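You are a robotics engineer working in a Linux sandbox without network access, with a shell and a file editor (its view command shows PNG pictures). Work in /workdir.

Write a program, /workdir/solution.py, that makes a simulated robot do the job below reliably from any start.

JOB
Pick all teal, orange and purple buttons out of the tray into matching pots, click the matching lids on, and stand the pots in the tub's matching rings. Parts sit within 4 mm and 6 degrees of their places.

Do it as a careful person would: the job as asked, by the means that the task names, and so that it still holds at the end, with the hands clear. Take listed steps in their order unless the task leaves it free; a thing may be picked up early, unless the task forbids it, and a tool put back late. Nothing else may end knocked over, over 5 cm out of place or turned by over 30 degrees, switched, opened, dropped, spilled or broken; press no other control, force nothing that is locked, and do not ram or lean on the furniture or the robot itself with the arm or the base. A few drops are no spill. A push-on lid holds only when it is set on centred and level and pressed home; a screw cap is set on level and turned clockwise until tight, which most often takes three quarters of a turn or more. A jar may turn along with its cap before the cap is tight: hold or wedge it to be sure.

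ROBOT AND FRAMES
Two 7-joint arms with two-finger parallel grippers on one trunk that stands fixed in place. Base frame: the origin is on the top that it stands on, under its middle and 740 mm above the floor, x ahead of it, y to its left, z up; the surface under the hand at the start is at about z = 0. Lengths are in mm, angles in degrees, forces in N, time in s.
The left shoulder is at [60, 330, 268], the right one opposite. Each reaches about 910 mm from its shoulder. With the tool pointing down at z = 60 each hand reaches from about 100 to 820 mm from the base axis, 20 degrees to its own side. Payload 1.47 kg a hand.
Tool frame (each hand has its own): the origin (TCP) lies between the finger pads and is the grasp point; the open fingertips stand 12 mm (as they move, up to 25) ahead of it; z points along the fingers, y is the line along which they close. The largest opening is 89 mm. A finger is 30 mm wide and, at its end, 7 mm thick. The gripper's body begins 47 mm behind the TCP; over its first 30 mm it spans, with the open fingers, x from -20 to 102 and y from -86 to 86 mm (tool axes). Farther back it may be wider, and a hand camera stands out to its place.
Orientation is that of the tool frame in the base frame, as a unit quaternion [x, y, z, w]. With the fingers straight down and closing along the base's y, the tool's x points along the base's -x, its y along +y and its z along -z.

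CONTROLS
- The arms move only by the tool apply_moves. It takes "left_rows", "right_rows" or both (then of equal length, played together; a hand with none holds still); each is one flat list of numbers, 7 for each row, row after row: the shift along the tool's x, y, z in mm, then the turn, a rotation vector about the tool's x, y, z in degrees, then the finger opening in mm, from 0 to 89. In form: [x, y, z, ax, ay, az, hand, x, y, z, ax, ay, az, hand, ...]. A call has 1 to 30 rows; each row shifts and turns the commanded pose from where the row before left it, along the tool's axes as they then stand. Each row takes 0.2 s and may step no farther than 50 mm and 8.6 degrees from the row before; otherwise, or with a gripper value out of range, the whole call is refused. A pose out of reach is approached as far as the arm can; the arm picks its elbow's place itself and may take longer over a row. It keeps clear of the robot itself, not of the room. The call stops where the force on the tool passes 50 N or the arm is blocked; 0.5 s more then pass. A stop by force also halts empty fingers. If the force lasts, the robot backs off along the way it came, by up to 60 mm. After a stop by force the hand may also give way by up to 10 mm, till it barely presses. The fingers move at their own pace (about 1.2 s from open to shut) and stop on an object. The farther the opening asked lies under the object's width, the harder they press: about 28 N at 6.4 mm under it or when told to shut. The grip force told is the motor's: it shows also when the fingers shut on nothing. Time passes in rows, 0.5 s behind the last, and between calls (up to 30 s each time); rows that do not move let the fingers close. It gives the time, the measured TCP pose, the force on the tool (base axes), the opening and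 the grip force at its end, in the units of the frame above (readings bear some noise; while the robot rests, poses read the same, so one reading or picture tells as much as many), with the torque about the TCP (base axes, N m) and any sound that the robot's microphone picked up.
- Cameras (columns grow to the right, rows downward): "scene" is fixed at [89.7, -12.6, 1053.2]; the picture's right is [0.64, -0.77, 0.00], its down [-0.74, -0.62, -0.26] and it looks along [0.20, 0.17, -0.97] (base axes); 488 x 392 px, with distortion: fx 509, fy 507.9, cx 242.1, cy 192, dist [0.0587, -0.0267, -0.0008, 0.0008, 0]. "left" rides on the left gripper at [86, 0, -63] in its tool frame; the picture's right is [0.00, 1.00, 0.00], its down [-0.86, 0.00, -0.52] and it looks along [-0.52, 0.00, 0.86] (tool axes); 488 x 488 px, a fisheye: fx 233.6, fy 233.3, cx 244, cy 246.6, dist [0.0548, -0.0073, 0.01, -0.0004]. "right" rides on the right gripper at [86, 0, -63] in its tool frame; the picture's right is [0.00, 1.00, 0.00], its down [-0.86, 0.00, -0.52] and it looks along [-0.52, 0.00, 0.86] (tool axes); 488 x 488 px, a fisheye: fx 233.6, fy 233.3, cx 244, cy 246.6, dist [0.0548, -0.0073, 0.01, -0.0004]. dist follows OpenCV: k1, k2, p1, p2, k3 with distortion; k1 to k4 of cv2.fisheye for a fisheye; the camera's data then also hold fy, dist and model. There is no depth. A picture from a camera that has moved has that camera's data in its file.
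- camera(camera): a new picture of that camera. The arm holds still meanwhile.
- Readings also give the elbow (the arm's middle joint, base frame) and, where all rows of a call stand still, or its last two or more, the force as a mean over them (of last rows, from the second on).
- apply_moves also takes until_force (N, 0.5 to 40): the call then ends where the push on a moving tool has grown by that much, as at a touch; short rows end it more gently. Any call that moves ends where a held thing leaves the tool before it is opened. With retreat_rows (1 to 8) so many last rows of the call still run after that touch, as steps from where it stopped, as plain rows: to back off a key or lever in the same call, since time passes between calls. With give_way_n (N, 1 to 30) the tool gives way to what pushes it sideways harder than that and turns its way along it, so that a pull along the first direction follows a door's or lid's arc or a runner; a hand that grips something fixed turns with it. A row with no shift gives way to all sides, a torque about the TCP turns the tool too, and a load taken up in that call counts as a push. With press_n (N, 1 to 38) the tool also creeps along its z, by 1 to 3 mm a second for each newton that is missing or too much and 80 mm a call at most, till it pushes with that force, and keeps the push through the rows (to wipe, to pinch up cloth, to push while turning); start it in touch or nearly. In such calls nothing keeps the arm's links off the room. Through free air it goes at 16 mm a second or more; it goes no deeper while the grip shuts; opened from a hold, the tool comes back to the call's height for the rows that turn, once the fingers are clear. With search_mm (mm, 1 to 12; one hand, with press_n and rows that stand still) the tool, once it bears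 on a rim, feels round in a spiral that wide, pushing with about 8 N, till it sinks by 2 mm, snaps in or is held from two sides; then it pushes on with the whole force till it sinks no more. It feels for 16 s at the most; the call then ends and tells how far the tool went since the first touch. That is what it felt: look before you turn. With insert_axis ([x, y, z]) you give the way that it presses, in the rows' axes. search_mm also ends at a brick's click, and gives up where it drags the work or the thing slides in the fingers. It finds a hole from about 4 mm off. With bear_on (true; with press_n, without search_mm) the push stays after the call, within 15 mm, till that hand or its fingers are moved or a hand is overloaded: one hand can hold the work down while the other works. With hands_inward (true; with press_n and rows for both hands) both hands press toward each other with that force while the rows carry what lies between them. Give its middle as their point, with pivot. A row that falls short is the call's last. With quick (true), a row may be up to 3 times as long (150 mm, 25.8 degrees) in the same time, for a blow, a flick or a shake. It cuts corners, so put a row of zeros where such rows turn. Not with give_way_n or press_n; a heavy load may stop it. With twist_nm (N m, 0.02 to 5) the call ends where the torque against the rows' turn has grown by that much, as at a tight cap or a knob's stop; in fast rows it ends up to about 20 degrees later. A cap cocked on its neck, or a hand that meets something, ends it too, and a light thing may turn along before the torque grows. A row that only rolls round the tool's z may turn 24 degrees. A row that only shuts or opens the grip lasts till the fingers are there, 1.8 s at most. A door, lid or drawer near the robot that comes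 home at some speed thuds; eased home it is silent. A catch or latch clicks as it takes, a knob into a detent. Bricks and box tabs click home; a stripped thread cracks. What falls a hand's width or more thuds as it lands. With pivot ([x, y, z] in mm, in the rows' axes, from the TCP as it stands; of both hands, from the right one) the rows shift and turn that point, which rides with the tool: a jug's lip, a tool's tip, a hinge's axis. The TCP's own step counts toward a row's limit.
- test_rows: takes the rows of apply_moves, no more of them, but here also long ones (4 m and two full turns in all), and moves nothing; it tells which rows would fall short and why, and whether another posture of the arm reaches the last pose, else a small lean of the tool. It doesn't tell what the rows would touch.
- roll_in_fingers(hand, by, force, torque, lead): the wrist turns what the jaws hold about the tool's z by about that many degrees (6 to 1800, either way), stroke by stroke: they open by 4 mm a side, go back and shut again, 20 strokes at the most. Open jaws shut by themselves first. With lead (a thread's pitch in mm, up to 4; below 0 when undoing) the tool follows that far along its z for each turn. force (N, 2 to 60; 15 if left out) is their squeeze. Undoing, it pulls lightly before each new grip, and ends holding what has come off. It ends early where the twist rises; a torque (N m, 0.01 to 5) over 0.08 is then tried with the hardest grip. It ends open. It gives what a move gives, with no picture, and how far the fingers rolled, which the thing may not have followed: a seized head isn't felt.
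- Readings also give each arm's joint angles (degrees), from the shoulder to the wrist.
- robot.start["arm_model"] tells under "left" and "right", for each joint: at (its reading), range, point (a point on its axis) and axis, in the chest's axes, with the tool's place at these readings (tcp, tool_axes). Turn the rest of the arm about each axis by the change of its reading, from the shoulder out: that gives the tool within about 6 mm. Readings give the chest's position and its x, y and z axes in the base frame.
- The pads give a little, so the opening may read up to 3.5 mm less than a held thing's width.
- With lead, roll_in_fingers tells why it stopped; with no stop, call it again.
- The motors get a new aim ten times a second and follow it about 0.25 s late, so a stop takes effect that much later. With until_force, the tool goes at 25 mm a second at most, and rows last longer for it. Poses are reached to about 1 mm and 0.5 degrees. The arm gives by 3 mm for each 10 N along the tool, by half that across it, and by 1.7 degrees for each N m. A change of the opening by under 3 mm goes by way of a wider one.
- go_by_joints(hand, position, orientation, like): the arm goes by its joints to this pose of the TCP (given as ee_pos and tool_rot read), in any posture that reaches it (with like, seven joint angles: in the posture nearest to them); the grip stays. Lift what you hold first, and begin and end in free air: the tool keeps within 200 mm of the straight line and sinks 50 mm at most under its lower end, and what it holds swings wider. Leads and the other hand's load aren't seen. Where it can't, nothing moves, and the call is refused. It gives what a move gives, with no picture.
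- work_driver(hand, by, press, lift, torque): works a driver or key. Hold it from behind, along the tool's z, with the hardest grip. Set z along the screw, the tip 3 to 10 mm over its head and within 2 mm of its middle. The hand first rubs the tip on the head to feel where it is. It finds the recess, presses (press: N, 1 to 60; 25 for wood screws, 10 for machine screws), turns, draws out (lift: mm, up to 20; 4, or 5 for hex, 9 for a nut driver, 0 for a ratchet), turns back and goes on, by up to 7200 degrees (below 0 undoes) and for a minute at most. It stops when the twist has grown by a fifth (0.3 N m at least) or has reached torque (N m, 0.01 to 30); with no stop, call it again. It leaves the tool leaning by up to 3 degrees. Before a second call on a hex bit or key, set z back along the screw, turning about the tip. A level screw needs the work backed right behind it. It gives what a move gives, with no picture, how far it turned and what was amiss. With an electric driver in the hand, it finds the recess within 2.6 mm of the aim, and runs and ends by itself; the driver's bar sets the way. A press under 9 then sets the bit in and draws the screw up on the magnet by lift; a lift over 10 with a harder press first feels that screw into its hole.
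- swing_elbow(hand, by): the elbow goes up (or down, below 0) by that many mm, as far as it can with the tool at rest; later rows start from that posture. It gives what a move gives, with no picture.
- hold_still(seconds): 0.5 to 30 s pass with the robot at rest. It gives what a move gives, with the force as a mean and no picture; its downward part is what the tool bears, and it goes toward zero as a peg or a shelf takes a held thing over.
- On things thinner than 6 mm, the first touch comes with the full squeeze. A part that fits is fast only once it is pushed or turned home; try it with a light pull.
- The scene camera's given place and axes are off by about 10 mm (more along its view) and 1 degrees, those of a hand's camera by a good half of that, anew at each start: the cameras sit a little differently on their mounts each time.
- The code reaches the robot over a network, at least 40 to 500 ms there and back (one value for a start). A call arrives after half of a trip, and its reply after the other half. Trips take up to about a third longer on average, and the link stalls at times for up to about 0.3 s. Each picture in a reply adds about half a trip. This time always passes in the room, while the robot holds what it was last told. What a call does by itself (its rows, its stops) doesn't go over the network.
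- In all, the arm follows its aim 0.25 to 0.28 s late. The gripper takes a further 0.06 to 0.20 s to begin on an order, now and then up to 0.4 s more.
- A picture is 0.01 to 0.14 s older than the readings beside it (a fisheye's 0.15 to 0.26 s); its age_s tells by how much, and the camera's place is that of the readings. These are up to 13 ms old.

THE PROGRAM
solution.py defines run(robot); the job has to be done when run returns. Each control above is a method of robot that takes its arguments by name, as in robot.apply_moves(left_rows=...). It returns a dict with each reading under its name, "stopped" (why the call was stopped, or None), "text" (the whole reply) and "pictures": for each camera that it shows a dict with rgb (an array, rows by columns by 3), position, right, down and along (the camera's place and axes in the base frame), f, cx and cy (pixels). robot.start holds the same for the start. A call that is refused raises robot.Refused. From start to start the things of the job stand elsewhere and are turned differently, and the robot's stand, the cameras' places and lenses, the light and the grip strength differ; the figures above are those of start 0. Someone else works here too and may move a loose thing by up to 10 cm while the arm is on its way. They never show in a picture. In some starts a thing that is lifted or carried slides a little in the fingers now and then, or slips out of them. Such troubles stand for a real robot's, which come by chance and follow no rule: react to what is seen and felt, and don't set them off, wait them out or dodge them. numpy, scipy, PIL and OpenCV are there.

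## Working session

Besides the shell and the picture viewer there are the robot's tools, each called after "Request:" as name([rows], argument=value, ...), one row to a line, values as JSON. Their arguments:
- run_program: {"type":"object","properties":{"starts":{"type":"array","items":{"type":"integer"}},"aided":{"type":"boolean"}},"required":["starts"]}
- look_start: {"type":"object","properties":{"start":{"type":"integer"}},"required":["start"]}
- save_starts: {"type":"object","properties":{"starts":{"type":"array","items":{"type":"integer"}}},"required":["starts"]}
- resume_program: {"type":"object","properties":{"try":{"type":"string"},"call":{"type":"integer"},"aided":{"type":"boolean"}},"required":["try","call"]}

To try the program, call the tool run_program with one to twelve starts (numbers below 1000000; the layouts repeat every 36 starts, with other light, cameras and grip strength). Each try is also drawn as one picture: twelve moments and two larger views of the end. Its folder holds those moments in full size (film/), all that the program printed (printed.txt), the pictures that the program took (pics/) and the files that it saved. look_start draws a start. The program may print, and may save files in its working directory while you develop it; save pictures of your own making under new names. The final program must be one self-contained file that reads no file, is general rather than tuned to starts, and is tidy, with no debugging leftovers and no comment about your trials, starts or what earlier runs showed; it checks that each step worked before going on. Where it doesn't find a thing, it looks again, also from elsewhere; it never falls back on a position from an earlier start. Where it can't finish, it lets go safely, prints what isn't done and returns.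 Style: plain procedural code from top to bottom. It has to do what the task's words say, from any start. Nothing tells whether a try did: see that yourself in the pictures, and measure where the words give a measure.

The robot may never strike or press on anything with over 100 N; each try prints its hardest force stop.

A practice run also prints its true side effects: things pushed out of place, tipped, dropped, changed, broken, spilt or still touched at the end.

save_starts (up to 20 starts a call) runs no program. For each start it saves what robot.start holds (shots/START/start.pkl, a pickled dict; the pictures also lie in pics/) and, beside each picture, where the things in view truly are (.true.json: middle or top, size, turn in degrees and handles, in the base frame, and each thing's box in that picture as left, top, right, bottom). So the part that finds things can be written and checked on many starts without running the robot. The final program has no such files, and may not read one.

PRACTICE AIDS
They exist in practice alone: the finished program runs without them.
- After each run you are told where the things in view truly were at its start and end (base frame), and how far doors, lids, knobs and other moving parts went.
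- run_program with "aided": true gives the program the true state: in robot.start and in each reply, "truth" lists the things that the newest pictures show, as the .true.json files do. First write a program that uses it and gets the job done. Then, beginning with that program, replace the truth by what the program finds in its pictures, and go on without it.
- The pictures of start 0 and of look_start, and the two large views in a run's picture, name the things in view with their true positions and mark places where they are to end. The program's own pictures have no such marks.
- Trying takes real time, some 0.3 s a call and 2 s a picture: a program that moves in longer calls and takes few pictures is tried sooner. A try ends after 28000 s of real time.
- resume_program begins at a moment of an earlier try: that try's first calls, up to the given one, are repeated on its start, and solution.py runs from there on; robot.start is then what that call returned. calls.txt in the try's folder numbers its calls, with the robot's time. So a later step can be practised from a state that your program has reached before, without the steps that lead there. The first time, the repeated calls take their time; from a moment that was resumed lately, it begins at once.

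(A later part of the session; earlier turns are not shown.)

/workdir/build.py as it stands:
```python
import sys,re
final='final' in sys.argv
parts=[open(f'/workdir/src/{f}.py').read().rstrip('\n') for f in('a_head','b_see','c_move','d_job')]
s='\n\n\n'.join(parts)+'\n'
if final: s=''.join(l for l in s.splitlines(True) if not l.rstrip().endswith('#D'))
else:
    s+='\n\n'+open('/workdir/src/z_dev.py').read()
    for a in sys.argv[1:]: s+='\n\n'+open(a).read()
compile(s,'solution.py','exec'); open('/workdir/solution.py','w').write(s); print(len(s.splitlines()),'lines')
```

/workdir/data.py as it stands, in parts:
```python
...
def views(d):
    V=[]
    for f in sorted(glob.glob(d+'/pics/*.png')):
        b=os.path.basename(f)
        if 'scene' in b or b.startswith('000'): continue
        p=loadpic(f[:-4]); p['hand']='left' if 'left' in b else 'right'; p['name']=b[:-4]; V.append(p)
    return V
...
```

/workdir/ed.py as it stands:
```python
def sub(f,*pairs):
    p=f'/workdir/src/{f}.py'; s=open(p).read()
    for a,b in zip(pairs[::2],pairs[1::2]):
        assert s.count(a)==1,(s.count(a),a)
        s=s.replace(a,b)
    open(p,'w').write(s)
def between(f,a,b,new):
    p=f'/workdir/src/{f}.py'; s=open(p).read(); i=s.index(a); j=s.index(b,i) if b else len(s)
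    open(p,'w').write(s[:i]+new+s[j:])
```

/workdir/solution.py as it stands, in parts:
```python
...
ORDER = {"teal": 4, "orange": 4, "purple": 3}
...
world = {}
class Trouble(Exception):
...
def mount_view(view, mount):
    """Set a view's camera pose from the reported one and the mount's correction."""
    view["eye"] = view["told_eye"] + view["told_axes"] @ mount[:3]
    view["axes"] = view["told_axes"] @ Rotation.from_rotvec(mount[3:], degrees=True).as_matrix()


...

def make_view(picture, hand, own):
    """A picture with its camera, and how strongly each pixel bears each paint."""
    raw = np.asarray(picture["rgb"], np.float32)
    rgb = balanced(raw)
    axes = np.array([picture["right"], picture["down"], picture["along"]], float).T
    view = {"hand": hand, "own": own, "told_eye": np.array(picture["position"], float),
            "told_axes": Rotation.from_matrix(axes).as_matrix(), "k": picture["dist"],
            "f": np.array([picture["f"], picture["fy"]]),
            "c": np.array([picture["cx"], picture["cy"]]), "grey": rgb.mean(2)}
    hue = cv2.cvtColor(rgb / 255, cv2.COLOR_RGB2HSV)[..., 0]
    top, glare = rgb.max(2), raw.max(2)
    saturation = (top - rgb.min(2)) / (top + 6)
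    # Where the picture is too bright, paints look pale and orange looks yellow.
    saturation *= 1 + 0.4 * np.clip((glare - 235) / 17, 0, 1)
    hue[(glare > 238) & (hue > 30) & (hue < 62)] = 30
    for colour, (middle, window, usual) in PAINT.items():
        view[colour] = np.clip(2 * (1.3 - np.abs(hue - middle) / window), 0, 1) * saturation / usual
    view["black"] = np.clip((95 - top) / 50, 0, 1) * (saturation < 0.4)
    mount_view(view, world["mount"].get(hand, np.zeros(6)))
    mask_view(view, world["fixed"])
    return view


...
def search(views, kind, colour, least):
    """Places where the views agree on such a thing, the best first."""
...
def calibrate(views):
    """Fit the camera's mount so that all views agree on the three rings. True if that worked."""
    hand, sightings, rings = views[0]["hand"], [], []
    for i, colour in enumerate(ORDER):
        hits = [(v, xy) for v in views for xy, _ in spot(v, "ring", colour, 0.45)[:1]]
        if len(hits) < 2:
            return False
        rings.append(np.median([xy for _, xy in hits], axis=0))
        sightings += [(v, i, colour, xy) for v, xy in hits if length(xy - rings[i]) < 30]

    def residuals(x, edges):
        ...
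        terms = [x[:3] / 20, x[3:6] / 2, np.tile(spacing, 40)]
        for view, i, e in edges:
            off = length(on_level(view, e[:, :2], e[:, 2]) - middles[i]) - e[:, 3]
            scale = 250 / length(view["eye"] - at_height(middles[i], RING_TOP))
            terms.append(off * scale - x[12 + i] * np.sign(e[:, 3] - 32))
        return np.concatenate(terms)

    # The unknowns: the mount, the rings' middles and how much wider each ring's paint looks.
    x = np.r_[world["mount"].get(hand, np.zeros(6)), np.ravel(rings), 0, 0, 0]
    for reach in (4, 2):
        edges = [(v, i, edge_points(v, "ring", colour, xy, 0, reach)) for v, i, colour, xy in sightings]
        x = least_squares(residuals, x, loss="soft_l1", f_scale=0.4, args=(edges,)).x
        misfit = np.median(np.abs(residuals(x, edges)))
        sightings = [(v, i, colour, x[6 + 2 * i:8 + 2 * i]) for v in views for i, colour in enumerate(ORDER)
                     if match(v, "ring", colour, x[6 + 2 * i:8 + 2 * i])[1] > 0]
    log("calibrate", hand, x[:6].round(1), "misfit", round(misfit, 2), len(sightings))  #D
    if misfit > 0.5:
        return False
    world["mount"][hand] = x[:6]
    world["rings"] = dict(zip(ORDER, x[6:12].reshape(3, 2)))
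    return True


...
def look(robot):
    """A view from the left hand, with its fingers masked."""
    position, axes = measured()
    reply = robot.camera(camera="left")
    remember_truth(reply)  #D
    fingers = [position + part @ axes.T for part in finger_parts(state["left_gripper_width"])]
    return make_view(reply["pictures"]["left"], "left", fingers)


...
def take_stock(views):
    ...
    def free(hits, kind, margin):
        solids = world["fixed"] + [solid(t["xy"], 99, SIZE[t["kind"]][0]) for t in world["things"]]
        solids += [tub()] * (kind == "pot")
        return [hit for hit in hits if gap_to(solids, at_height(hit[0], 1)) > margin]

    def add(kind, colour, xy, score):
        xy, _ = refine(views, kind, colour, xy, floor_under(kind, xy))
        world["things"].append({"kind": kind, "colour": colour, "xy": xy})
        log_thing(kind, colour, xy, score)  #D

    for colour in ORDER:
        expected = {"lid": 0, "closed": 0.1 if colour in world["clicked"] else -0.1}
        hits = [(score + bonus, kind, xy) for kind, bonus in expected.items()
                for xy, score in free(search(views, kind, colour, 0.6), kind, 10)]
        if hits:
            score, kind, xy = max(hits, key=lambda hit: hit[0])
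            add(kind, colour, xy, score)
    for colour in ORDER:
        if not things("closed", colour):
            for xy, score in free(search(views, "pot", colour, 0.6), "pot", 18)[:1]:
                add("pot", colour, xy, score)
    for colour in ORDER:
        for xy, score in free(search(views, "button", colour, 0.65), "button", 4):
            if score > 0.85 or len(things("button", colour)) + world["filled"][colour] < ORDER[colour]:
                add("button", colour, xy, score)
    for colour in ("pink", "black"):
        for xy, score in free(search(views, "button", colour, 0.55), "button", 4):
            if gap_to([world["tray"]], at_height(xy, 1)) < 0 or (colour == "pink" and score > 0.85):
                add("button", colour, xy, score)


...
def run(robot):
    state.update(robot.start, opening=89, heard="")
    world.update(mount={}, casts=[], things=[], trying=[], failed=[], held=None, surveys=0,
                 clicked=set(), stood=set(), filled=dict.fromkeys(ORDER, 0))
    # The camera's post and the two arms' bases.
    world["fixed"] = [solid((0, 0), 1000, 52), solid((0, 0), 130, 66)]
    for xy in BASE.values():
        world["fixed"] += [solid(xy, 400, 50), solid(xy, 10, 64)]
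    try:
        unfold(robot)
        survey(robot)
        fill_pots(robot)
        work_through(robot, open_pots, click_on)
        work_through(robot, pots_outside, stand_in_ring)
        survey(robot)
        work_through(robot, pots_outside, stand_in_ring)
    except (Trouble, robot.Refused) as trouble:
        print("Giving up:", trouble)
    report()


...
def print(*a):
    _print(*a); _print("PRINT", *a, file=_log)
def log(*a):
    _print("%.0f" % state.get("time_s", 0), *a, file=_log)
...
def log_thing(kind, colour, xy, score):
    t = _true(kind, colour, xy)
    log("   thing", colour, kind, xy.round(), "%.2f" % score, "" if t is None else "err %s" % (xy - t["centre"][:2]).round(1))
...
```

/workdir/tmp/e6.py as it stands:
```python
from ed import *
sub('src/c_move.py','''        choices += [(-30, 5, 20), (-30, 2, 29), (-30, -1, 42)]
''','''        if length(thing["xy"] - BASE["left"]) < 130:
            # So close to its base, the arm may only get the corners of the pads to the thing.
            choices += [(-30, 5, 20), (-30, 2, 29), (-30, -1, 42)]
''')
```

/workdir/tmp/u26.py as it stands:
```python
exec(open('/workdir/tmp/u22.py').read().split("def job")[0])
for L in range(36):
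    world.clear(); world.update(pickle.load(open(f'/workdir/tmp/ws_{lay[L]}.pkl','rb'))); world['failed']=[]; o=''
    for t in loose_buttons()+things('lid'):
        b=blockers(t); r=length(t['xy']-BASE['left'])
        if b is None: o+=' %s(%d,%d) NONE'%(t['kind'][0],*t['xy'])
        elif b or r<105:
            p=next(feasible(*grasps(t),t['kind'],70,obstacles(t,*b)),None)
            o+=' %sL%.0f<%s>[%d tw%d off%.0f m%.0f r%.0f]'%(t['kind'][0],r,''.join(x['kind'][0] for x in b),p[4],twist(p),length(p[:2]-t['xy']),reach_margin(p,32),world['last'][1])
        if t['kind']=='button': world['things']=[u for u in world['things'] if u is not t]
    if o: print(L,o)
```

```bash
cd /workdir && sed -i "s#'src/c_move.py'#'c_move'#" tmp/e6.py && PYTHONPATH=. python3 tmp/e6.py && python3 build.py && python3 tmp/u26.py > tmp/u26_b.txt 2>&1; diff tmp/u26_a.txt tmp/u26_b.txt; sed -n 121,135p runs/039_start431/log.txt | cut -c1-600; grep -A12 "DRAW OUT" runs/039_start409/log.txt runs/039_start426/log.txt runs/039_start418/log.txt -h | cut -c1-170
```

```text
1454 lines
3c3
< 22  bL101<>[-30 tw0 off4 m14 r7]
---
> 22  bL101<>[-30 tw0 off4 m14 r7] b(231,68) NONE
178 DRAW OUT teal button [255. 254.]
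183    . l 11  [255.9, 249.8, 107.7, 88.6, 10.1] w 2.9 Fz -0.4 [-2, -50, 39, 171, 23, 58, 99]  
183 over [255. 259.  41.  89.  10.] twist 109.0 room 2.1 margin 15.0
184    . l swing  [256.0, 249.9, 107.9, 88.6, 10.1] w 2.9 Fz -0.2 [28, -41, 1, 172, -9, 54, 124]  ['left hand out of reach, approached as far as the arm can: row 1']
184   locate pic 26 teal button fit 1.00 share 0.74 shift [1.  0.4]
188    . l 7 {'until_force': 4} [255.6, 260.0, 50.3, 88.6, 10.1] w 2.9 Fz 0.1 [24, -29, 2, 177, -13, 37, 125]  
190    . l 2 {'until_force': 4} [255.4, 259.8, 48.7, 89.1, 10.4] w 2.9 Fz -0.3 [24, -29, 3, 177, -13, 36, 126]  
191    . l 6 {'until_force': 3} [255.9, 259.7, 40.6, 88.6, 10.1] w 2.9 Fz -0.4 [23, -26, 3, 177, -13, 33, 126] stopped in row 5 (left hand): the force on the tool changed by as much as was asked; the commanded pose now lies on the row's line, as far along as the tool got ["stopped in row 5 (left hand): the force on the tool changed by as much as was asked; the commanded pose now lies on the row's line, as far along as the tool got"]
194    . l 10 {'press_n': 4} [252.2, 286.3, 40.8, 88.6, 9.8] w 0.2 Fz 3.9 [19, -30, 0, 180, -16, 34, 121]  
195    . l 5  [251.6, 286.4, 53.7, 88.6, 9.9] w 2.8 Fz -0.6 [20, -35, 0, 180, -14, 39, 120] stopped in row 3 (left hand): the held thing left the tool; the commanded pose is now the measured one ['stopped in row 3 (left hand): the held thing left the tool; the commanded pose is now the measured one']
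PRINT Looking again: the arm was stopped: stopped in row 3 (left hand): the held thing left the tool; the commanded pose is now the measured one
197    . l 6  [250.1, 276.2, 130.5, 88.6, 9.8] w 2.8 Fz 0.9 [24, -51, 1, 173, -9, 62, 118]  
197 SURVEY 2
201    . l 11  [413.6, 667.6, 220.5, 84.0, -0.2] w 88.4 Fz -0.2 [7, 7, -52, 113, 6, 63, 35]  
203    . l 4  [406.8, 544.1, 217.3, 84.1, 0.1] w 88.4 Fz 0.1 [15, -15, -43, 130, -12, 61, 62]  
232 DRAW OUT orange button [350.  11.]
236    . l 9  [348.3, 19.7, 113.8, -88.1, -0.1] w 3.1 Fz 0.2 [27, 1, 19, 136, 0, 42, -40]  
236 over [350.  19.  44. -88.   0.] twist -41.0 room 4.5 margin 110.0
236   locate pic 37 orange button fit 1.00 share 0.76 shift [ 1.3 -0.2]
240    . l 8 {'until_force': 4} [351.1, 18.1, 50.6, -87.4, 0.0] w 3.1 Fz 0.6 [28, 10, 18, 137, -6, 32, -35]  
242    . l 6 {'until_force': 3} [350.7, 18.1, 42.8, -87.4, 0.0] w 2.6 Fz 1.9 [28, 12, 18, 137, -7, 30, -35] stopped in row 5 (left hand): the force on the tool changed by
245    . l 10 {'press_n': 4} [335.5, 38.0, 42.8, -87.4, 0.2] w 3.3 Fz 3.8 [27, 8, 18, 143, -5, 28, -36]  
246    . l 4  [335.3, 39.3, 92.7, -87.6, -0.1] w 3.0 Fz -0.1 [26, 0, 19, 141, 0, 38, -41]  
246 PICK orange button button [335.  31.]
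249    . l 2  [335.7, 30.7, 100.9, -87.6, 0.2] w 31.9 Fz 0.3 [27, 0, 20, 140, 0, 39, -40]  
249 over [335.  31.  30. -87.   0.] twist -40.0 room 6.9 margin 111.0
249   locate pic 38 orange button fit 0.92 share 0.85 shift [ 1.3 -0.6]
252    . l 7 {'until_force': 4} [335.6, 30.5, 48.9, -87.1, 0.2] w 31.9 Fz 0.5 [27, 8, 19, 142, -4, 30, -36]  
--
231 DRAW OUT orange button [357.  14.]
236    . l 9  [347.6, 13.9, 112.3, 3.2, 0.4] w 2.5 Fz 0.7 [19, 2, 28, 135, -2, 42, 52]  
236 over [349.  14.  44.   3.   0.] twist 51.0 room 3.2 margin 100.0
236   locate pic 40 orange button fit 1.00 share 0.82 shift [-0.6 -0.5]
239    . l 8 {'until_force': 4} [349.5, 14.5, 52.5, 3.2, 0.1] w 2.5 Fz -0.4 [20, 11, 26, 137, -9, 32, 57]  
240    . l 2 {'until_force': 4} [348.3, 13.7, 51.3, 3.2, -0.3] w 2.5 Fz 0.8 [20, 11, 26, 137, -9, 33, 57]  
242    . l 6 {'until_force': 3} [347.4, 15.0, 43.2, 3.3, 0.0] w 2.5 Fz 1.1 [20, 12, 26, 137, -10, 31, 58] stopped in row 6 (left hand): the force on the tool changed by a
244    . l 10 {'press_n': 4} [328.4, 31.5, 42.9, 3.2, 0.2] w 2.5 Fz 3.6 [20, 8, 27, 143, -8, 28, 57]  
246    . l 4  [327.4, 31.5, 91.6, 3.3, 0.2] w 2.5 Fz -0.3 [19, 0, 28, 141, 0, 38, 52]  
246 PICK orange button button [337.  32.]
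248    . l 2  [337.6, 32.2, 101.1, 2.7, -0.0] w 32.4 Fz 0.9 [18, 0, 28, 140, 0, 39, 49]  
248 over [337.  32.  30.   3.   0.] twist 50.0 room 8.9 margin 101.0
248   locate pic 41 orange button fit 1.00 share 0.94 shift [0.2 1.5]
--
419 DRAW OUT purple button [223.  67.]
424    . l 9  [229.7, 67.4, 112.9, 1.7, 0.1] w 2.6 Fz -0.8 [-8, -45, 66, 153, 48, 60, 21]  
424 over [231.  67.  44.   2.   0.] twist 59.0 room 3.8 margin 92.0
425    . l swing  [230.4, 68.0, 112.0, 1.7, 0.1] w 2.6 Fz -0.1 [21, -24, 37, 157, 21, 44, 42]  ['left hand out of reach, approached as far as the arm can: row 1']
425   locate pic 63 purple button fit 1.00 share 1.00 shift [-0.4 -0.3]
429    . l 8 {'until_force': 4} [230.6, 66.8, 52.1, 1.7, 0.0] w 2.6 Fz -0.2 [16, -11, 43, 160, 15, 28, 47]  
431    . l 7 {'until_force': 3} [230.7, 66.8, 42.9, 1.7, 0.0] w 2.6 Fz 1.4 [15, -8, 44, 160, 13, 26, 49] stopped in row 7 (left hand): the force on the tool changed by as
434    . l 10 {'press_n': 4} [251.7, 81.3, 42.7, 1.7, 0.0] w 2.6 Fz 4.4 [13, -8, 42, 160, 12, 26, 45]  
436    . l 4  [251.9, 81.9, 93.6, 1.7, 0.1] w 2.6 Fz 0.9 [17, -20, 37, 158, 19, 39, 39]  
436 PICK purple button button [244.  82.]
439    . l 2  [243.0, 82.3, 100.4, -3.4, -0.0] w 31.8 Fz 0.3 [19, -22, 36, 158, 19, 41, 35]  
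439 over [244.  82.  30.  -3.   0.] twist 50.0 room 8.0 margin 97.0
439   locate pic 64 purple button fit 1.00 share 1.00 shift [-0.2  1.3]
```

```bash
cd /workdir && cat > tmp/e7.py <<'EOF'
from ed import *
sub('d_job','def add(kind, colour, xy, score):','def add(kind, colour, xy):',
 'log_thing(kind, colour, xy, score)  #D','log_thing(kind, colour, xy, 0)  #D',
 '''            score, kind, xy = max(hits, key=lambda hit: hit[0])
            add(kind, colour, xy, score)''','''            _, kind, xy = max(hits, key=lambda hit: hit[0])
            add(kind, colour, xy)''',
 '''            for xy, score in free(search(views, "pot", colour, 0.6), "pot", 18)[:1]:
                add("pot", colour, xy, score)''','''            for xy, _ in free(search(views, "pot", colour, 0.6), "pot", 18)[:1]:
                add("pot", colour, xy)''',
 '''< ORDER[colour]:
                add("button", colour, xy, score)''','''< ORDER[colour]:
                add("button", colour, xy)''',
 '''score > 0.85):
                add("button", colour, xy, score)''','''score > 0.85):
                add("button", colour, xy)''',
 'make_view(reply["pictures"]["left"], "left", fingers)','make_view(reply["pictures"]["left"], fingers)',
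 'world.update(mount={}, casts','world.update(mount=np.zeros(6), casts')
sub('b_see','def make_view(picture, hand, own):','def make_view(picture, own):',
 '{"hand": hand, "own": own,','{"own": own,',
 'mount_view(view, world["mount"].get(hand, np.zeros(6)))','mount_view(view, world["mount"])',
 'hand, sightings, rings = views[0]["hand"], [], []','sightings, rings = [], []',
 'world["mount"].get(hand, np.zeros(6)), np.ravel','world["mount"], np.ravel',
 'log("calibrate", hand, x','log("calibrate", x',
 'world["mount"][hand] = x[:6]','world["mount"] = x[:6]')
EOF
PYTHONPATH=. python3 tmp/e7.py && python3 build.py final && awk 'length>110' solution.py; grep -n -E '#D|log\(|trace\(|truth|open\(' solution.py; cat > tmp/lint.py <<'EOF'
import ast,builtins,re
s=open('/workdir/solution.py').read(); t=ast.parse(s)
top={n.name for n in t.body if isinstance(n,(ast.FunctionDef,ast.ClassDef))}
for n in t.body:
    if isinstance(n,ast.Assign): top|={x.id for g in n.targets for x in ast.walk(g) if isinstance(x,ast.Name)}
    if isinstance(n,(ast.Import,ast.ImportFrom)): top|={a.asname or a.name for a in n.names}
loads={x.id for x in ast.walk(t) if isinstance(x,ast.Name) and isinstance(x.ctx,ast.Load)}
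print('unused top',top-loads)
for f in t.body:
    if isinstance(f,ast.FunctionDef):
        st={x.id for x in ast.walk(f) if isinstance(x,ast.Name) and isinstance(x.ctx,ast.Store)}|{a.arg for a in ast.walk(f) if isinstance(a,ast.arg)}|{x.name for x in ast.walk(f) if isinstance(x,(ast.FunctionDef,ast.ExceptHandler)) and x is not f}
        ld={x.id for x in ast.walk(f) if isinstance(x,ast.Name) and isinstance(x.ctx,ast.Load)}
        if st-ld-{'_',None}: print(f.name,'unused',st-ld-{'_',None})
        if ld-st-top-set(dir(builtins)): print(f.name,'undefined',ld-st-top-set(dir(builtins)))
print(sorted(set(re.findall(r'world\["(\w+)"\]',s))))
EOF
python3 tmp/lint.py; grep -n '^\s*#' solution.py
```

```text
1398 lines
497:    shade = np.log(sample(view["grey"], pixels) + 20)
942:def way_to_open(thing, pose):
1115:    way = way_to_open(thing, pose)
unused top {'run'}
['casts', 'clicked', 'failed', 'filled', 'fixed', 'held', 'mount', 'plain', 'rings', 'stood', 'surveys', 'things', 'tray', 'trying']
16:# Middle hue, half width of the hue window and usual saturation.
22:# Radius and height of each kind of thing; "closed" is a pot with its lid on.
24:# Opening on the way in, width when held, and height of the fingertips over the thing's foot.
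31:# Poses from which the camera looks over the bench, and how they vary from round to round.
79:# ---------------------------------------------------------------- solids
151:# ---------------------------------------------------------------- pictures
234:    # Where the picture is too bright, paints look pale and orange looks yellow.
245:# ---------------------------------------------------------------- finding things
247:# With x toward the camera: points that a thing's paint covers, and points that it leaves free.
256:# One painted point of each kind: how far toward the camera from its middle, and how high.
259:# Arcs of the paint's outline, with 1 where the paint lies inside the arc and -1 where outside.
288:    # Buttons are easily hidden from the side, so for them the steep views count far more.
413:    # The unknowns: the mount, the rings' middles and how much wider each ring's paint looks.
428:# ---------------------------------------------------------------- the room
476:    # Its upright lines tell where it begins.
506:    # Wood passes for orange; the samples on it join its parts.
518:            # A narrow bar is the foot of a sample stand, with a shade card lying before it.
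592:# ---------------------------------------------------------------- moving
751:# ---------------------------------------------------------------- planning
758:    # The wrist joint lies beside the tool's axis, on the side of the arm's base.
762:    # The robot keeps the fingers well away from the arms' bases, though less so near the bench.
892:    # Each choice is a lean, how far toward the camera the thing sits between the pads, and a cost.
898:            # So close to its base, the arm may only get the corners of the pads to the thing.
920:    # Making room is better than a poor grip.
932:    # Each choice is a lean, and how far toward the camera the fingertips touch.
984:# ---------------------------------------------------------------- looking
1084:        # Half an outline says less than the paint as a whole.
1091:# ---------------------------------------------------------------- handling
1215:        # From higher up the load is seen against another background.
1249:# ---------------------------------------------------------------- the job
1315:    # The tub gives way a little where the pot bears on the ring's rim.
1384:    # The camera's post and the two arms' bases.
```

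Request:
run_program(starts=[530,520,526,535,539,515,517,534,504,505,506,507])

```text
start 530: the program ran to its end; ended at 674 s after 428 calls; force stops 0; side effects: none; picture: runs/040_start530/film.png
truly, at the start (base frame, mm): order tub middle [445.0, 120.0, 12.0], turned -90.0 degrees; teal button pot middle [369.0, 341.0, 21.0], turned -85.0 degrees; teal coat button middle [478.0, -46.0, 7.0], turned 46.0 degrees; teal coat button middle [229.0, 278.0, 7.0], turned -7.0 degrees; teal coat button middle [96.0, 135.0, 7.0], turned 79.0 degrees; teal coat button middle [374.0, -64.0, 7.0], turned -121.0 degrees; orange button pot middle [541.0, 289.0, 21.0], turned 99.0 degrees; orange coat button middle [336.0, 40.0, 11.0], turned -74.0 degrees; orange coat button middle [218.0, 329.0, 7.0], turned -89.0 degrees; orange coat button middle [373.0, -149.0, 7.0], turned 116.0 degrees; orange coat button middle [153.0, 324.0, 7.0], turned -166.0 degrees; purple button pot middle [288.0, 312.0, 21.0], turned -92.0 degrees; purple coat button middle [200.0, 157.0, 7.0], turned 12.0 degrees; purple coat button middle [191.0, -52.0, 7.0], turned -83.0 degrees; purple coat button middle [236.0, -119.0, 7.0], turned -26.0 degrees; teal snap lid middle [285.0, -58.0, 5.0], turned 89.0 degrees
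truly, at the end (base frame, mm): order tub middle [445.0, 120.0, 12.0], turned -90.0 degrees; teal button pot middle [445.0, 194.0, 24.0], turned -107.0 degrees; orange button pot middle [445.0, 121.0, 24.0], turned 55.0 degrees; purple button pot middle [446.0, 46.0, 24.0], turned -63.0 degrees; teal snap lid middle [445.0, 194.0, 43.0], turned 109.0 degrees; orange snap lid middle [445.0, 121.0, 43.0], turned 2.0 degrees; purple snap lid middle [446.0, 46.0, 43.0], turned -5.0 degrees; medium teal button middle [261.0, 474.0, 14.0], turned 90.0 degrees; small teal button middle [261.0, 416.0, 14.0], turned 90.0 degrees; large black button middle [317.0, 474.0, 14.0], turned 90.0 degrees; large orange button middle [317.0, 416.0, 14.0], turned 90.0 degrees; button block middle [345.0, 445.0, 6.0], turned -90.0 degrees; small black button middle [373.0, 474.0, 14.0], turned 90.0 degrees; small orange button middle [373.0, 416.0, 14.0], turned 90.0 degrees; small pink button middle [429.0, 474.0, 14.0], turned 90.0 degrees; empty shade card middle [335.0, 650.0, 7.0], turned -90.0 degrees
Done.

start 520: the program ran to its end; ended at 608 s after 454 calls; force stops 0; side effects: none; picture: runs/040_start520/film.png
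truly, at the start (base frame, mm): order tub middle [445.0, 120.0, 12.0], turned -90.0 degrees; teal button pot middle [374.0, 305.0, 21.0], turned -93.0 degrees; teal coat button middle [315.0, 14.0, 11.0], turned 20.0 degrees; teal coat button middle [141.0, 106.0, 7.0], turned 112.0 degrees; teal coat button middle [372.0, -55.0, 7.0], turned -114.0 degrees; teal coat button middle [442.0, 280.0, 7.0], turned 97.0 degrees; orange button pot middle [475.0, 347.0, 21.0], turned -86.0 degrees; orange coat button middle [248.0, -45.0, 7.0], turned 12.0 degrees; orange coat button middle [123.0, 13.0, 7.0], turned -108.0 degrees; orange coat button middle [157.0, 153.0, 7.0], turned -94.0 degrees; orange coat button middle [148.0, 57.0, 7.0], turned -72.0 degrees; purple button pot middle [291.0, 330.0, 21.0], turned -64.0 degrees; purple coat button middle [157.0, 273.0, 7.0], turned -111.0 degrees; purple coat button middle [149.0, 319.0, 7.0], turned -124.0 degrees; purple coat button middle [340.0, 112.0, 11.0], turned 75.0 degrees; teal snap lid middle [286.0, -157.0, 5.0], turned -62.0 degrees
truly, at the end (base frame, mm): order tub middle [444.0, 121.0, 12.0], turned -90.0 degrees; teal button pot middle [444.0, 194.0, 24.0], turned -108.0 degrees; orange button pot middle [445.0, 121.0, 24.0], turned -117.0 degrees; purple button pot middle [445.0, 48.0, 24.0], turned -99.0 degrees; teal snap lid middle [444.0, 194.0, 43.0], turned -17.0 degrees; orange snap lid middle [445.0, 121.0, 43.0], turned -168.0 degrees; purple snap lid middle [445.0, 48.0, 43.0], turned -97.0 degrees; medium teal button middle [261.0, 474.0, 14.0], turned 90.0 degrees; small teal button middle [261.0, 416.0, 14.0], turned 90.0 degrees; large black button middle [317.0, 474.0, 14.0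], turned 90.0 degrees; large orange button middle [317.0, 416.0, 14.0], turned 90.0 degrees; button block middle [345.0, 445.0, 6.0], turned -90.0 degrees; small black button middle [373.0, 474.0, 14.0], turned 90.0 degrees; small orange button middle [373.0, 416.0, 14.0], turned 90.0 degrees; small pink button middle [429.0, 474.0, 14.0], turned 90.0 degrees; empty shade card middle [335.0, 650.0, 7.0], turned -90.0 degrees
Done.

start 526: the program ran to its end; ended at 738 s after 537 calls; force stops 0; side effects: none; picture: runs/040_start526/film.png
truly, at the start (base frame, mm): order tub middle [440.0, 170.0, 12.0], turned -91.0 degrees; teal button pot middle [362.0, 357.0, 21.0], turned -172.0 degrees; teal coat button middle [327.0, 111.0, 11.0], turned 125.0 degrees; teal coat button middle [356.0, -44.0, 7.0], turned -37.0 degrees; teal coat button middle [488.0, 323.0, 7.0], turned -50.0 degrees; teal coat button middle [174.0, 107.0, 7.0], turned 176.0 degrees; orange button pot middle [472.0, 396.0, 21.0], turned 22.0 degrees; orange coat button middle [194.0, 354.0, 7.0], turned 1.0 degrees; orange coat button middle [340.0, 23.0, 7.0], turned 85.0 degrees; orange coat button middle [276.0, 0.0, 7.0], turned -56.0 degrees; orange coat button middle [244.0, 175.0, 11.0], turned -1.0 degrees; purple button pot middle [271.0, 384.0, 21.0], turned -79.0 degrees; purple coat button middle [232.0, 69.0, 11.0], turned -146.0 degrees; purple coat button middle [130.0, 27.0, 7.0], turned -178.0 degrees; purple coat button middle [149.0, 281.0, 7.0], turned 167.0 degrees; teal snap lid middle [272.0, -101.0, 5.0], turned -16.0 degrees
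truly, at the end (base frame, mm): order tub middle [440.0, 169.0, 12.0], turned -91.0 degrees; teal button pot middle [442.0, 242.0, 24.0], turned 169.0 degrees; orange button pot middle [440.0, 168.0, 24.0], turned -11.0 degrees; purple button pot middle [438.0, 95.0, 24.0], turned -75.0 degrees; teal snap lid middle [442.0, 242.0, 43.0], turned 94.0 degrees; orange snap lid middle [440.0, 168.0, 43.0], turned -27.0 degrees; purple snap lid middle [438.0, 95.0, 43.0], turned -8.0 degrees; small teal button middle [261.0, 466.0, 14.0], turned 90.0 degrees; medium teal button middle [261.0, 524.0, 14.0], turned 90.0 degrees; large orange button middle [317.0, 466.0, 14.0], turned 90.0 degrees; large black button middle [317.0, 524.0, 14.0], turned 90.0 degrees; button block middle [345.0, 495.0, 6.0], turned -90.0 degrees; small orange button middle [373.0, 466.0, 14.0], turned 90.0 degrees; small black button middle [373.0, 524.0, 14.0], turned 90.0 degrees; small pink button middle [429.0, 524.0, 14.0], turned 90.0 degrees; pink coat button middle [248.0, 257.0, 11.0], turned 90.0 degrees
Looking again: the teal lid sits askew in the fingers
Done.

start 535: the program ran to its end; ended at 629 s after 430 calls; force stops 0; side effects: none; picture: runs/040_start535/film.png
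truly, at the start (base frame, mm): order tub middle [437.0, 124.0, 12.0], turned -89.0 degrees; teal button pot middle [382.0, 340.0, 21.0], turned -98.0 degrees; teal coat button middle [164.0, -73.0, 7.0], turned 52.0 degrees; teal coat button middle [500.0, -176.0, 7.0], turned -67.0 degrees; teal coat button middle [269.0, 256.0, 7.0], turned -67.0 degrees; teal coat button middle [228.0, -128.0, 7.0], turned 88.0 degrees; orange button pot middle [502.0, 375.0, 21.0], turned 10.0 degrees; orange coat button middle [97.0, 243.0, 7.0], turned 145.0 degrees; orange coat button middle [356.0, 78.0, 11.0], turned -42.0 degrees; orange coat button middle [285.0, -173.0, 7.0], turned -40.0 degrees; orange coat button middle [150.0, 249.0, 7.0], turned 80.0 degrees; purple button pot middle [290.0, 317.0, 21.0], turned -107.0 degrees; purple coat button middle [192.0, 232.0, 7.0], turned 123.0 degrees; purple coat button middle [275.0, 20.0, 11.0], turned 172.0 degrees; purple coat button middle [143.0, 110.0, 7.0], turned 139.0 degrees; teal snap lid middle [373.0, -68.0, 5.0], turned -78.0 degrees
truly, at the end (base frame, mm): order tub middle [441.0, 126.0, 12.0], turned -91.0 degrees; teal button pot middle [442.0, 199.0, 24.0], turned -120.0 degrees; orange button pot middle [441.0, 125.0, 24.0], turned -36.0 degrees; purple button pot middle [440.0, 51.0, 24.0], turned -138.0 degrees; teal snap lid middle [442.0, 199.0, 43.0], turned -46.0 degrees; orange snap lid middle [441.0, 125.0, 43.0], turned -33.0 degrees; purple snap lid middle [440.0, 51.0, 43.0], turned 73.0 degrees; medium teal button middle [261.0, 474.0, 14.0], turned 90.0 degrees; small teal button middle [261.0, 416.0, 14.0], turned 90.0 degrees; large black button middle [317.0, 474.0, 14.0],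 turned 90.0 degrees; large orange button middle [317.0, 416.0, 14.0], turned 90.0 degrees; button block middle [345.0, 445.0, 6.0], turned -90.0 degrees; small black button middle [373.0, 474.0, 14.0], turned 90.0 degrees; small orange button middle [373.0, 416.0, 14.0], turned 90.0 degrees; small pink button middle [429.0, 474.0, 14.0], turned 90.0 degrees; empty shade card middle [335.0, 650.0, 7.0], turned -90.0 degrees
Done.

start 539: the program ran to its end; ended at 654 s after 523 calls; force stops 0; side effects: none; picture: runs/040_start539/film.png
truly, at the start (base frame, mm): order tub middle [440.0, 127.0, 12.0], turned -92.0 degrees; teal button pot middle [356.0, 316.0, 21.0], turned -99.0 degrees; teal coat button middle [342.0, 204.0, 11.0], turned 167.0 degrees; teal coat button middle [311.0, -189.0, 7.0], turned 137.0 degrees; teal coat button middle [255.0, 255.0, 7.0], turned 133.0 degrees; teal coat button middle [356.0, -149.0, 7.0], turned -88.0 degrees; orange button pot middle [449.0, 328.0, 21.0], turned 41.0 degrees; orange coat button middle [180.0, 111.0, 7.0], turned 173.0 degrees; orange coat button middle [390.0, -102.0, 7.0], turned -148.0 degrees; orange coat button middle [132.0, 238.0, 7.0], turned 157.0 degrees; orange coat button middle [178.0, 280.0, 7.0], turned 108.0 degrees; purple button pot middle [279.0, 329.0, 21.0], turned -178.0 degrees; purple coat button middle [221.0, 315.0, 7.0], turned -87.0 degrees; purple coat button middle [251.0, 98.0, 11.0], turned -77.0 degrees; purple coat button middle [168.0, 52.0, 7.0], turned -55.0 degrees; teal snap lid middle [274.0, -66.0, 5.0], turned 87.0 degrees
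truly, at the end (base frame, mm): order tub middle [440.0, 128.0, 12.0], turned -95.0 degrees; teal button pot middle [447.0, 203.0, 24.0], turned -117.0 degrees; orange button pot middle [440.0, 129.0, 24.0], turned 14.0 degrees; purple button pot middle [434.0, 56.0, 24.0], turned 147.0 degrees; teal snap lid middle [447.0, 203.0, 43.0], turned 157.0 degrees; orange snap lid middle [440.0, 129.0, 43.0], turned -44.0 degrees; purple snap lid middle [434.0, 56.0, 43.0], turned -32.0 degrees; medium teal button middle [261.0, 474.0, 14.0], turned 90.0 degrees; small teal button middle [261.0, 416.0, 14.0], turned 90.0 degrees; large black button middle [317.0, 474.0, 14.0], turned 90.0 degrees; large orange button middle [317.0, 416.0, 14.0], turned 90.0 degrees; button block middle [345.0, 445.0, 6.0], turned -90.0 degrees; small black button middle [373.0, 474.0, 14.0], turned 90.0 degrees; small orange button middle [373.0, 416.0, 14.0], turned 90.0 degrees; small pink button middle [429.0, 474.0, 14.0], turned 90.0 degrees; empty shade card middle [335.0, 650.0, 7.0], turned -90.0 degrees
Looking again: the teal button is not where it was
Done.

start 515: the program ran to its end; ended at 669 s after 422 calls; force stops 0; side effects: none; picture: runs/040_start515/film.png
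truly, at the start (base frame, mm): order tub middle [453.0, 5.0, 12.0], turned -88.0 degrees; teal button pot middle [388.0, 207.0, 21.0], turned -87.0 degrees; teal coat button middle [351.0, 21.0, 11.0], turned 116.0 degrees; teal coat button middle [509.0, -292.0, 7.0], turned 162.0 degrees; teal coat button middle [504.0, 286.0, 7.0], turned -68.0 degrees; teal coat button middle [172.0, 31.0, 7.0], turned 169.0 degrees; orange button pot middle [470.0, 201.0, 21.0], turned 84.0 degrees; orange coat button middle [146.0, -96.0, 7.0], turned -24.0 degrees; orange coat button middle [116.0, 198.0, 7.0], turned -38.0 degrees; orange coat button middle [201.0, -147.0, 7.0], turned -3.0 degrees; orange coat button middle [160.0, 143.0, 7.0], turned 80.0 degrees; purple button pot middle [273.0, 210.0, 21.0], turned -83.0 degrees; purple coat button middle [200.0, 130.0, 7.0], turned 131.0 degrees; purple coat button middle [162.0, -205.0, 7.0], turned -10.0 degrees; purple coat button middle [224.0, -68.0, 11.0], turned 55.0 degrees; teal snap lid middle [271.0, -172.0, 5.0], turned 58.0 degrees
truly, at the end (base frame, mm): order tub middle [452.0, 5.0, 12.0], turned -88.0 degrees; teal button pot middle [449.0, 79.0, 24.0], turned -100.0 degrees; orange button pot middle [451.0, 4.0, 24.0], turned 62.0 degrees; purple button pot middle [454.0, -69.0, 24.0], turned -99.0 degrees; teal snap lid middle [449.0, 79.0, 43.0], turned 142.0 degrees; orange snap lid middle [451.0, 4.0, 43.0], turned 110.0 degrees; purple snap lid middle [454.0, -69.0, 43.0], turned 45.0 degrees; medium teal button middle [261.0, 374.0, 14.0], turned 90.0 degrees; empty shade card middle [335.0, 550.0, 7.0], turned -90.0 degrees; large black button middle [317.0, 374.0, 14.0], turned 90.0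 degrees; small teal button middle [261.0, 316.0, 14.0], turned 90.0 degrees; small black button middle [373.0, 374.0, 14.0], turned 90.0 degrees; button block middle [345.0, 345.0, 6.0], turned -90.0 degrees; large orange button middle [317.0, 316.0, 14.0], turned 90.0 degrees; small orange button middle [373.0, 316.0, 14.0], turned 90.0 degrees; small pink button middle [429.0, 374.0, 14.0], turned 90.0 degrees
Done.

start 517: the program ran to its end; ended at 873 s after 559 calls; force stops 0; side effects: none; picture: runs/040_start517/film.png
truly, at the start (base frame, mm): order tub middle [445.0, 120.0, 12.0], turned -90.0 degrees; teal button pot middle [374.0, 344.0, 21.0], turned -92.0 degrees; teal coat button middle [300.0, 26.0, 11.0], turned 2.0 degrees; teal coat button middle [427.0, -152.0, 7.0], turned -85.0 degrees; teal coat button middle [329.0, 79.0, 11.0], turned -166.0 degrees; teal coat button middle [494.0, -148.0, 7.0], turned 174.0 degrees; orange button pot middle [464.0, 317.0, 21.0], turned -94.0 degrees; orange coat button middle [351.0, 11.0, 11.0], turned -107.0 degrees; orange coat button middle [216.0, 338.0, 7.0], turned -88.0 degrees; orange coat button middle [249.0, 69.0, 11.0], turned 109.0 degrees; orange coat button middle [206.0, -126.0, 7.0], turned -18.0 degrees; purple button pot middle [284.0, 340.0, 21.0], turned -79.0 degrees; purple coat button middle [129.0, 209.0, 7.0], turned 87.0 degrees; purple coat button middle [165.0, 57.0, 7.0], turned 22.0 degrees; purple coat button middle [175.0, 127.0, 7.0], turned -25.0 degrees; teal snap lid middle [273.0, -85.0, 5.0], turned 94.0 degrees
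truly, at the end (base frame, mm): order tub middle [447.0, 122.0, 12.0], turned -92.0 degrees; teal button pot middle [449.0, 195.0, 24.0], turned -117.0 degrees; orange button pot middle [446.0, 122.0, 24.0], turned -81.0 degrees; purple button pot middle [444.0, 48.0, 24.0], turned -108.0 degrees; teal snap lid middle [449.0, 195.0, 43.0], turned 134.0 degrees; orange snap lid middle [446.0, 122.0, 43.0], turned 75.0 degrees; purple snap lid middle [444.0, 48.0, 43.0], turned -86.0 degrees; medium teal button middle [261.0, 474.0, 14.0], turned 90.0 degrees; large black button middle [317.0, 474.0, 14.0], turned 90.0 degrees; small teal button middle [261.0, 416.0, 14.0], turned 90.0 degrees; large orange button middle [317.0, 416.0, 14.0], turned 90.0 degrees; small black button middle [373.0, 474.0, 14.0], turned 90.0 degrees; button block middle [345.0, 445.0, 6.0], turned -90.0 degrees; small orange button middle [373.0, 416.0, 14.0], turned 90.0 degrees; empty shade card middle [335.0, 650.0, 7.0], turned -90.0 degrees; small pink button middle [429.0, 474.0, 14.0], turned 90.0 degrees
Looking again: the teal button is not where it was
Looking again: the orange button is not where it was
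Done.

start 534: the program ran to its end; ended at 622 s after 490 calls; force stops 0; side effects: none; picture: runs/040_start534/film.png
truly, at the start (base frame, mm): order tub middle [445.0, 120.0, 12.0], turned -90.0 degrees; teal button pot middle [378.0, 350.0, 21.0], turned -87.0 degrees; teal coat button middle [142.0, 120.0, 7.0], turned -52.0 degrees; teal coat button middle [227.0, -41.0, 7.0], turned -43.0 degrees; teal coat button middle [223.0, 137.0, 11.0], turned 105.0 degrees; teal coat button middle [291.0, 188.0, 11.0], turned -168.0 degrees; orange button pot middle [465.0, 299.0, 21.0], turned -169.0 degrees; orange coat button middle [250.0, -183.0, 7.0], turned 161.0 degrees; orange coat button middle [359.0, 279.0, 7.0], turned 124.0 degrees; orange coat button middle [356.0, 15.0, 11.0], turned 49.0 degrees; orange coat button middle [471.0, -46.0, 7.0], turned -128.0 degrees; purple button pot middle [287.0, 292.0, 21.0], turned -89.0 degrees; purple coat button middle [232.0, 30.0, 11.0], turned 77.0 degrees; purple coat button middle [157.0, 267.0, 7.0], turned -137.0 degrees; purple coat button middle [240.0, 81.0, 11.0], turned -25.0 degrees; teal snap lid middle [497.0, -159.0, 5.0], turned 0.0 degrees
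truly, at the end (base frame, mm): order tub middle [443.0, 121.0, 12.0], turned -90.0 degrees; teal button pot middle [442.0, 194.0, 24.0], turned -109.0 degrees; orange button pot middle [443.0, 121.0, 24.0], turned 166.0 degrees; purple button pot middle [443.0, 48.0, 24.0], turned -115.0 degrees; teal snap lid middle [442.0, 194.0, 43.0], turned 28.0 degrees; orange snap lid middle [443.0, 121.0, 43.0], turned -66.0 degrees; purple snap lid middle [443.0, 48.0, 43.0], turned 119.0 degrees; medium teal button middle [261.0, 474.0, 14.0], turned 90.0 degrees; small teal button middle [261.0, 416.0, 14.0], turned 90.0 degrees; large black button middle [317.0, 474.0, 14.0], turned 90.0 degrees; large orange button middle [317.0, 416.0, 14.0], turned 90.0 degrees; button block middle [345.0, 445.0, 6.0], turned -90.0 degrees; small black button middle [373.0, 474.0, 14.0], turned 90.0 degrees; small orange button middle [373.0, 416.0, 14.0], turned 90.0 degrees; small pink button middle [429.0, 474.0, 14.0], turned 90.0 degrees; empty shade card middle [335.0, 650.0, 7.0], turned -90.0 degrees
Looking again: the orange button is not where it was
Done.

start 504: the program ran to its end; ended at 656 s after 449 calls; force stops 0; side effects: none; picture: runs/040_start504/film.png
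truly, at the start (base frame, mm): order tub middle [453.0, 137.0, 12.0], turned -94.0 degrees; teal button pot middle [362.0, 322.0, 21.0], turned 1.0 degrees; teal coat button middle [527.0, 432.0, 7.0], turned 89.0 degrees; teal coat button middle [284.0, -91.0, 7.0], turned 112.0 degrees; teal coat button middle [182.0, 132.0, 7.0], turned -171.0 degrees; teal coat button middle [121.0, 108.0, 7.0], turned 119.0 degrees; orange button pot middle [461.0, 324.0, 21.0], turned -89.0 degrees; orange coat button middle [287.0, 213.0, 11.0], turned 65.0 degrees; orange coat button middle [292.0, 277.0, 7.0], turned 124.0 degrees; orange coat button middle [353.0, 263.0, 7.0], turned -101.0 degrees; orange coat button middle [131.0, 48.0, 7.0], turned -24.0 degrees; purple button pot middle [245.0, 344.0, 21.0], turned -68.0 degrees; purple coat button middle [150.0, 176.0, 7.0], turned 168.0 degrees; purple coat button middle [176.0, 272.0, 7.0], turned -152.0 degrees; purple coat button middle [161.0, -53.0, 7.0], turned 8.0 degrees; teal snap lid middle [405.0, -165.0, 5.0], turned 141.0 degrees
truly, at the end (base frame, mm): order tub middle [457.0, 138.0, 12.0], turned -96.0 degrees; teal button pot middle [465.0, 211.0, 24.0], turned -16.0 degrees; orange button pot middle [458.0, 137.0, 24.0], turned -117.0 degrees; purple button pot middle [449.0, 64.0, 24.0], turned -95.0 degrees; teal snap lid middle [465.0, 211.0, 43.0], turned -132.0 degrees; orange snap lid middle [458.0, 137.0, 43.0], turned -175.0 degrees; purple snap lid middle [449.0, 64.0, 43.0], turned -93.0 degrees; medium teal button middle [261.0, 474.0, 14.0], turned 90.0 degrees; large black button middle [317.0, 474.0, 14.0], turned 90.0 degrees; small teal button middle [261.0, 416.0, 14.0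], turned 90.0 degrees; large orange button middle [317.0, 416.0, 14.0], turned 90.0 degrees; button block middle [345.0, 445.0, 6.0], turned -90.0 degrees; small black button middle [373.0, 474.0, 14.0], turned 90.0 degrees; small orange button middle [373.0, 416.0, 14.0], turned 90.0 degrees; small pink button middle [429.0, 474.0, 14.0], turned 90.0 degrees; empty shade card middle [335.0, 650.0, 7.0], turned -90.0 degrees
Done.

start 505: the program ran to its end; ended at 683 s after 479 calls; force stops 0; side effects: none; picture: runs/040_start505/film.png
truly, at the start (base frame, mm): order tub middle [445.0, 120.0, 12.0], turned -90.0 degrees; teal button pot middle [376.0, 338.0, 21.0], turned -107.0 degrees; teal coat button middle [137.0, 153.0, 7.0], turned 76.0 degrees; teal coat button middle [258.0, -177.0, 7.0], turned -39.0 degrees; teal coat button middle [586.0, 367.0, 7.0], turned 144.0 degrees; teal coat button middle [151.0, -19.0, 7.0], turned -127.0 degrees; orange button pot middle [483.0, 315.0, 21.0], turned -178.0 degrees; orange coat button middle [276.0, 9.0, 11.0], turned -16.0 degrees; orange coat button middle [208.0, -14.0, 7.0], turned -111.0 degrees; orange coat button middle [291.0, -100.0, 7.0], turned -106.0 degrees; orange coat button middle [267.0, 340.0, 7.0], turned 67.0 degrees; purple button pot middle [113.0, 224.0, 21.0], turned -142.0 degrees; purple coat button middle [258.0, 175.0, 11.0], turned -179.0 degrees; purple coat button middle [250.0, 283.0, 7.0], turned 128.0 degrees; purple coat button middle [283.0, -35.0, 7.0], turned -28.0 degrees; teal snap lid middle [363.0, -218.0, 5.0], turned -112.0 degrees
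truly, at the end (base frame, mm): order tub middle [445.0, 120.0, 12.0], turned -90.0 degrees; teal button pot middle [445.0, 194.0, 24.0], turned -129.0 degrees; orange button pot middle [446.0, 119.0, 24.0], turned -165.0 degrees; purple button pot middle [445.0, 46.0, 24.0], turned -74.0 degrees; teal snap lid middle [445.0, 194.0, 43.0], turned -70.0 degrees; orange snap lid middle [446.0, 119.0, 43.0], turned -93.0 degrees; purple snap lid middle [445.0, 46.0, 43.0], turned 103.0 degrees; medium teal button middle [261.0, 474.0, 14.0], turned 90.0 degrees; small teal button middle [261.0, 416.0, 14.0], turned 90.0 degrees; large black button middle [317.0, 474.0, 14.0], turned 90.0 degrees; large orange button middle [317.0, 416.0, 14.0], turned 90.0 degrees; button block middle [345.0, 445.0, 6.0], turned -90.0 degrees; small black button middle [373.0, 474.0, 14.0], turned 90.0 degrees; small orange button middle [373.0, 416.0, 14.0], turned 90.0 degrees; small pink button middle [429.0, 474.0, 14.0], turned 90.0 degrees; empty shade card middle [335.0, 650.0, 7.0], turned -90.0 degrees
Looking again: the purple pot is not where it was
Done.

start 506: the program ran to its end; ended at 766 s after 520 calls; force stops 0; side effects: none; picture: runs/040_start506/film.png
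truly, at the start (base frame, mm): order tub middle [455.0, -97.0, 12.0], turned -92.0 degrees; teal button pot middle [354.0, 93.0, 21.0], turned 5.0 degrees; teal coat button middle [160.0, -91.0, 7.0], turned -80.0 degrees; teal coat button middle [420.0, -371.0, 7.0], turned 150.0 degrees; teal coat button middle [164.0, -3.0, 7.0], turned -111.0 degrees; teal coat button middle [373.0, -297.0, 7.0], turned -94.0 degrees; orange button pot middle [458.0, 139.0, 21.0], turned -16.0 degrees; orange coat button middle [278.0, 58.0, 7.0], turned -132.0 degrees; orange coat button middle [306.0, -302.0, 7.0], turned 174.0 degrees; orange coat button middle [344.0, -256.0, 7.0], turned -122.0 degrees; orange coat button middle [284.0, -257.0, 7.0], turned -71.0 degrees; purple button pot middle [263.0, 137.0, 21.0], turned 84.0 degrees; purple coat button middle [132.0, 82.0, 7.0], turned -30.0 degrees; purple coat button middle [229.0, -71.0, 11.0], turned 17.0 degrees; purple coat button middle [201.0, 135.0, 7.0], turned 63.0 degrees; teal snap lid middle [202.0, -343.0, 5.0], turned -87.0 degrees
truly, at the end (base frame, mm): order tub middle [453.0, -96.0, 12.0], turned -91.0 degrees; teal button pot middle [454.0, -23.0, 24.0], turned 2.0 degrees; orange button pot middle [453.0, -95.0, 24.0], turned -37.0 degrees; purple button pot middle [450.0, -171.0, 24.0], turned 76.0 degrees; teal snap lid middle [454.0, -23.0, 43.0], turned 169.0 degrees; orange snap lid middle [453.0, -95.0, 43.0], turned 35.0 degrees; purple snap lid middle [450.0, -171.0, 43.0], turned 64.0 degrees; empty shade card middle [335.0, 450.0, 7.0], turned -90.0 degrees; medium teal button middle [261.0, 274.0, 14.0], turned 90.0 degrees; large black button middle [317.0, 274.0, 14.0],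 turned 90.0 degrees; button block middle [345.0, 655.0, 6.0], turned -90.0 degrees; small black button middle [373.0, 274.0, 14.0], turned 90.0 degrees; finished sample card middle [540.0, 450.0, 91.0], turned -90.0 degrees; button block middle [345.0, 245.0, 6.0], turned -90.0 degrees; small teal button middle [261.0, 216.0, 14.0], turned 90.0 degrees; large orange button middle [317.0, 216.0, 14.0], turned 90.0 degrees
Looking again: the fingers met something on their way to the teal lid
Done.

start 507: the program ran to its end; ended at 632 s after 478 calls; force stops 0; side effects: none; picture: runs/040_start507/film.png
truly, at the start (base frame, mm): order tub middle [454.0, 132.0, 12.0], turned -88.0 degrees; teal button pot middle [408.0, 308.0, 21.0], turned -102.0 degrees; teal coat button middle [261.0, -34.0, 7.0], turned 99.0 degrees; teal coat button middle [174.0, -8.0, 7.0], turned -1.0 degrees; teal coat button middle [161.0, 187.0, 7.0], turned -47.0 degrees; teal coat button middle [492.0, 305.0, 7.0], turned -117.0 degrees; orange button pot middle [515.0, 417.0, 21.0], turned -5.0 degrees; orange coat button middle [285.0, 232.0, 11.0], turned 30.0 degrees; orange coat button middle [224.0, 93.0, 11.0], turned -152.0 degrees; orange coat button middle [432.0, -193.0, 7.0], turned -36.0 degrees; orange coat button middle [347.0, -170.0, 7.0], turned -99.0 degrees; purple button pot middle [300.0, 339.0, 21.0], turned 4.0 degrees; purple coat button middle [389.0, -118.0, 7.0], turned -11.0 degrees; purple coat button middle [350.0, 26.0, 11.0], turned -58.0 degrees; purple coat button middle [181.0, 141.0, 7.0], turned -75.0 degrees; teal snap lid middle [322.0, -64.0, 5.0], turned 93.0 degrees
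truly, at the end (base frame, mm): order tub middle [453.0, 133.0, 12.0], turned -88.0 degrees; teal button pot middle [451.0, 207.0, 24.0], turned -116.0 degrees; orange button pot middle [454.0, 134.0, 24.0], turned 8.0 degrees; purple button pot middle [457.0, 59.0, 24.0], turned -22.0 degrees; teal snap lid middle [451.0, 207.0, 43.0], turned 132.0 degrees; orange snap lid middle [454.0, 134.0, 43.0], turned 41.0 degrees; purple snap lid middle [457.0, 59.0, 43.0], turned 34.0 degrees; medium teal button middle [261.0, 474.0, 14.0], turned 90.0 degrees; small teal button middle [261.0, 416.0, 14.0], turned 90.0 degrees; large black button middle [317.0, 474.0, 14.0], turned 90.0 degrees; large orange button middle [317.0, 416.0, 14.0], turned 90.0 degrees; button block middle [345.0, 445.0, 6.0], turned -90.0 degrees; small black button middle [373.0, 474.0, 14.0], turned 90.0 degrees; small orange button middle [373.0, 416.0, 14.0], turned 90.0 degrees; small pink button middle [429.0, 474.0, 14.0], turned 90.0 degrees; empty shade card middle [335.0, 650.0, 7.0], turned -90.0 degrees
Looking again: the fingers met something on their way to the orange button
Done.
```

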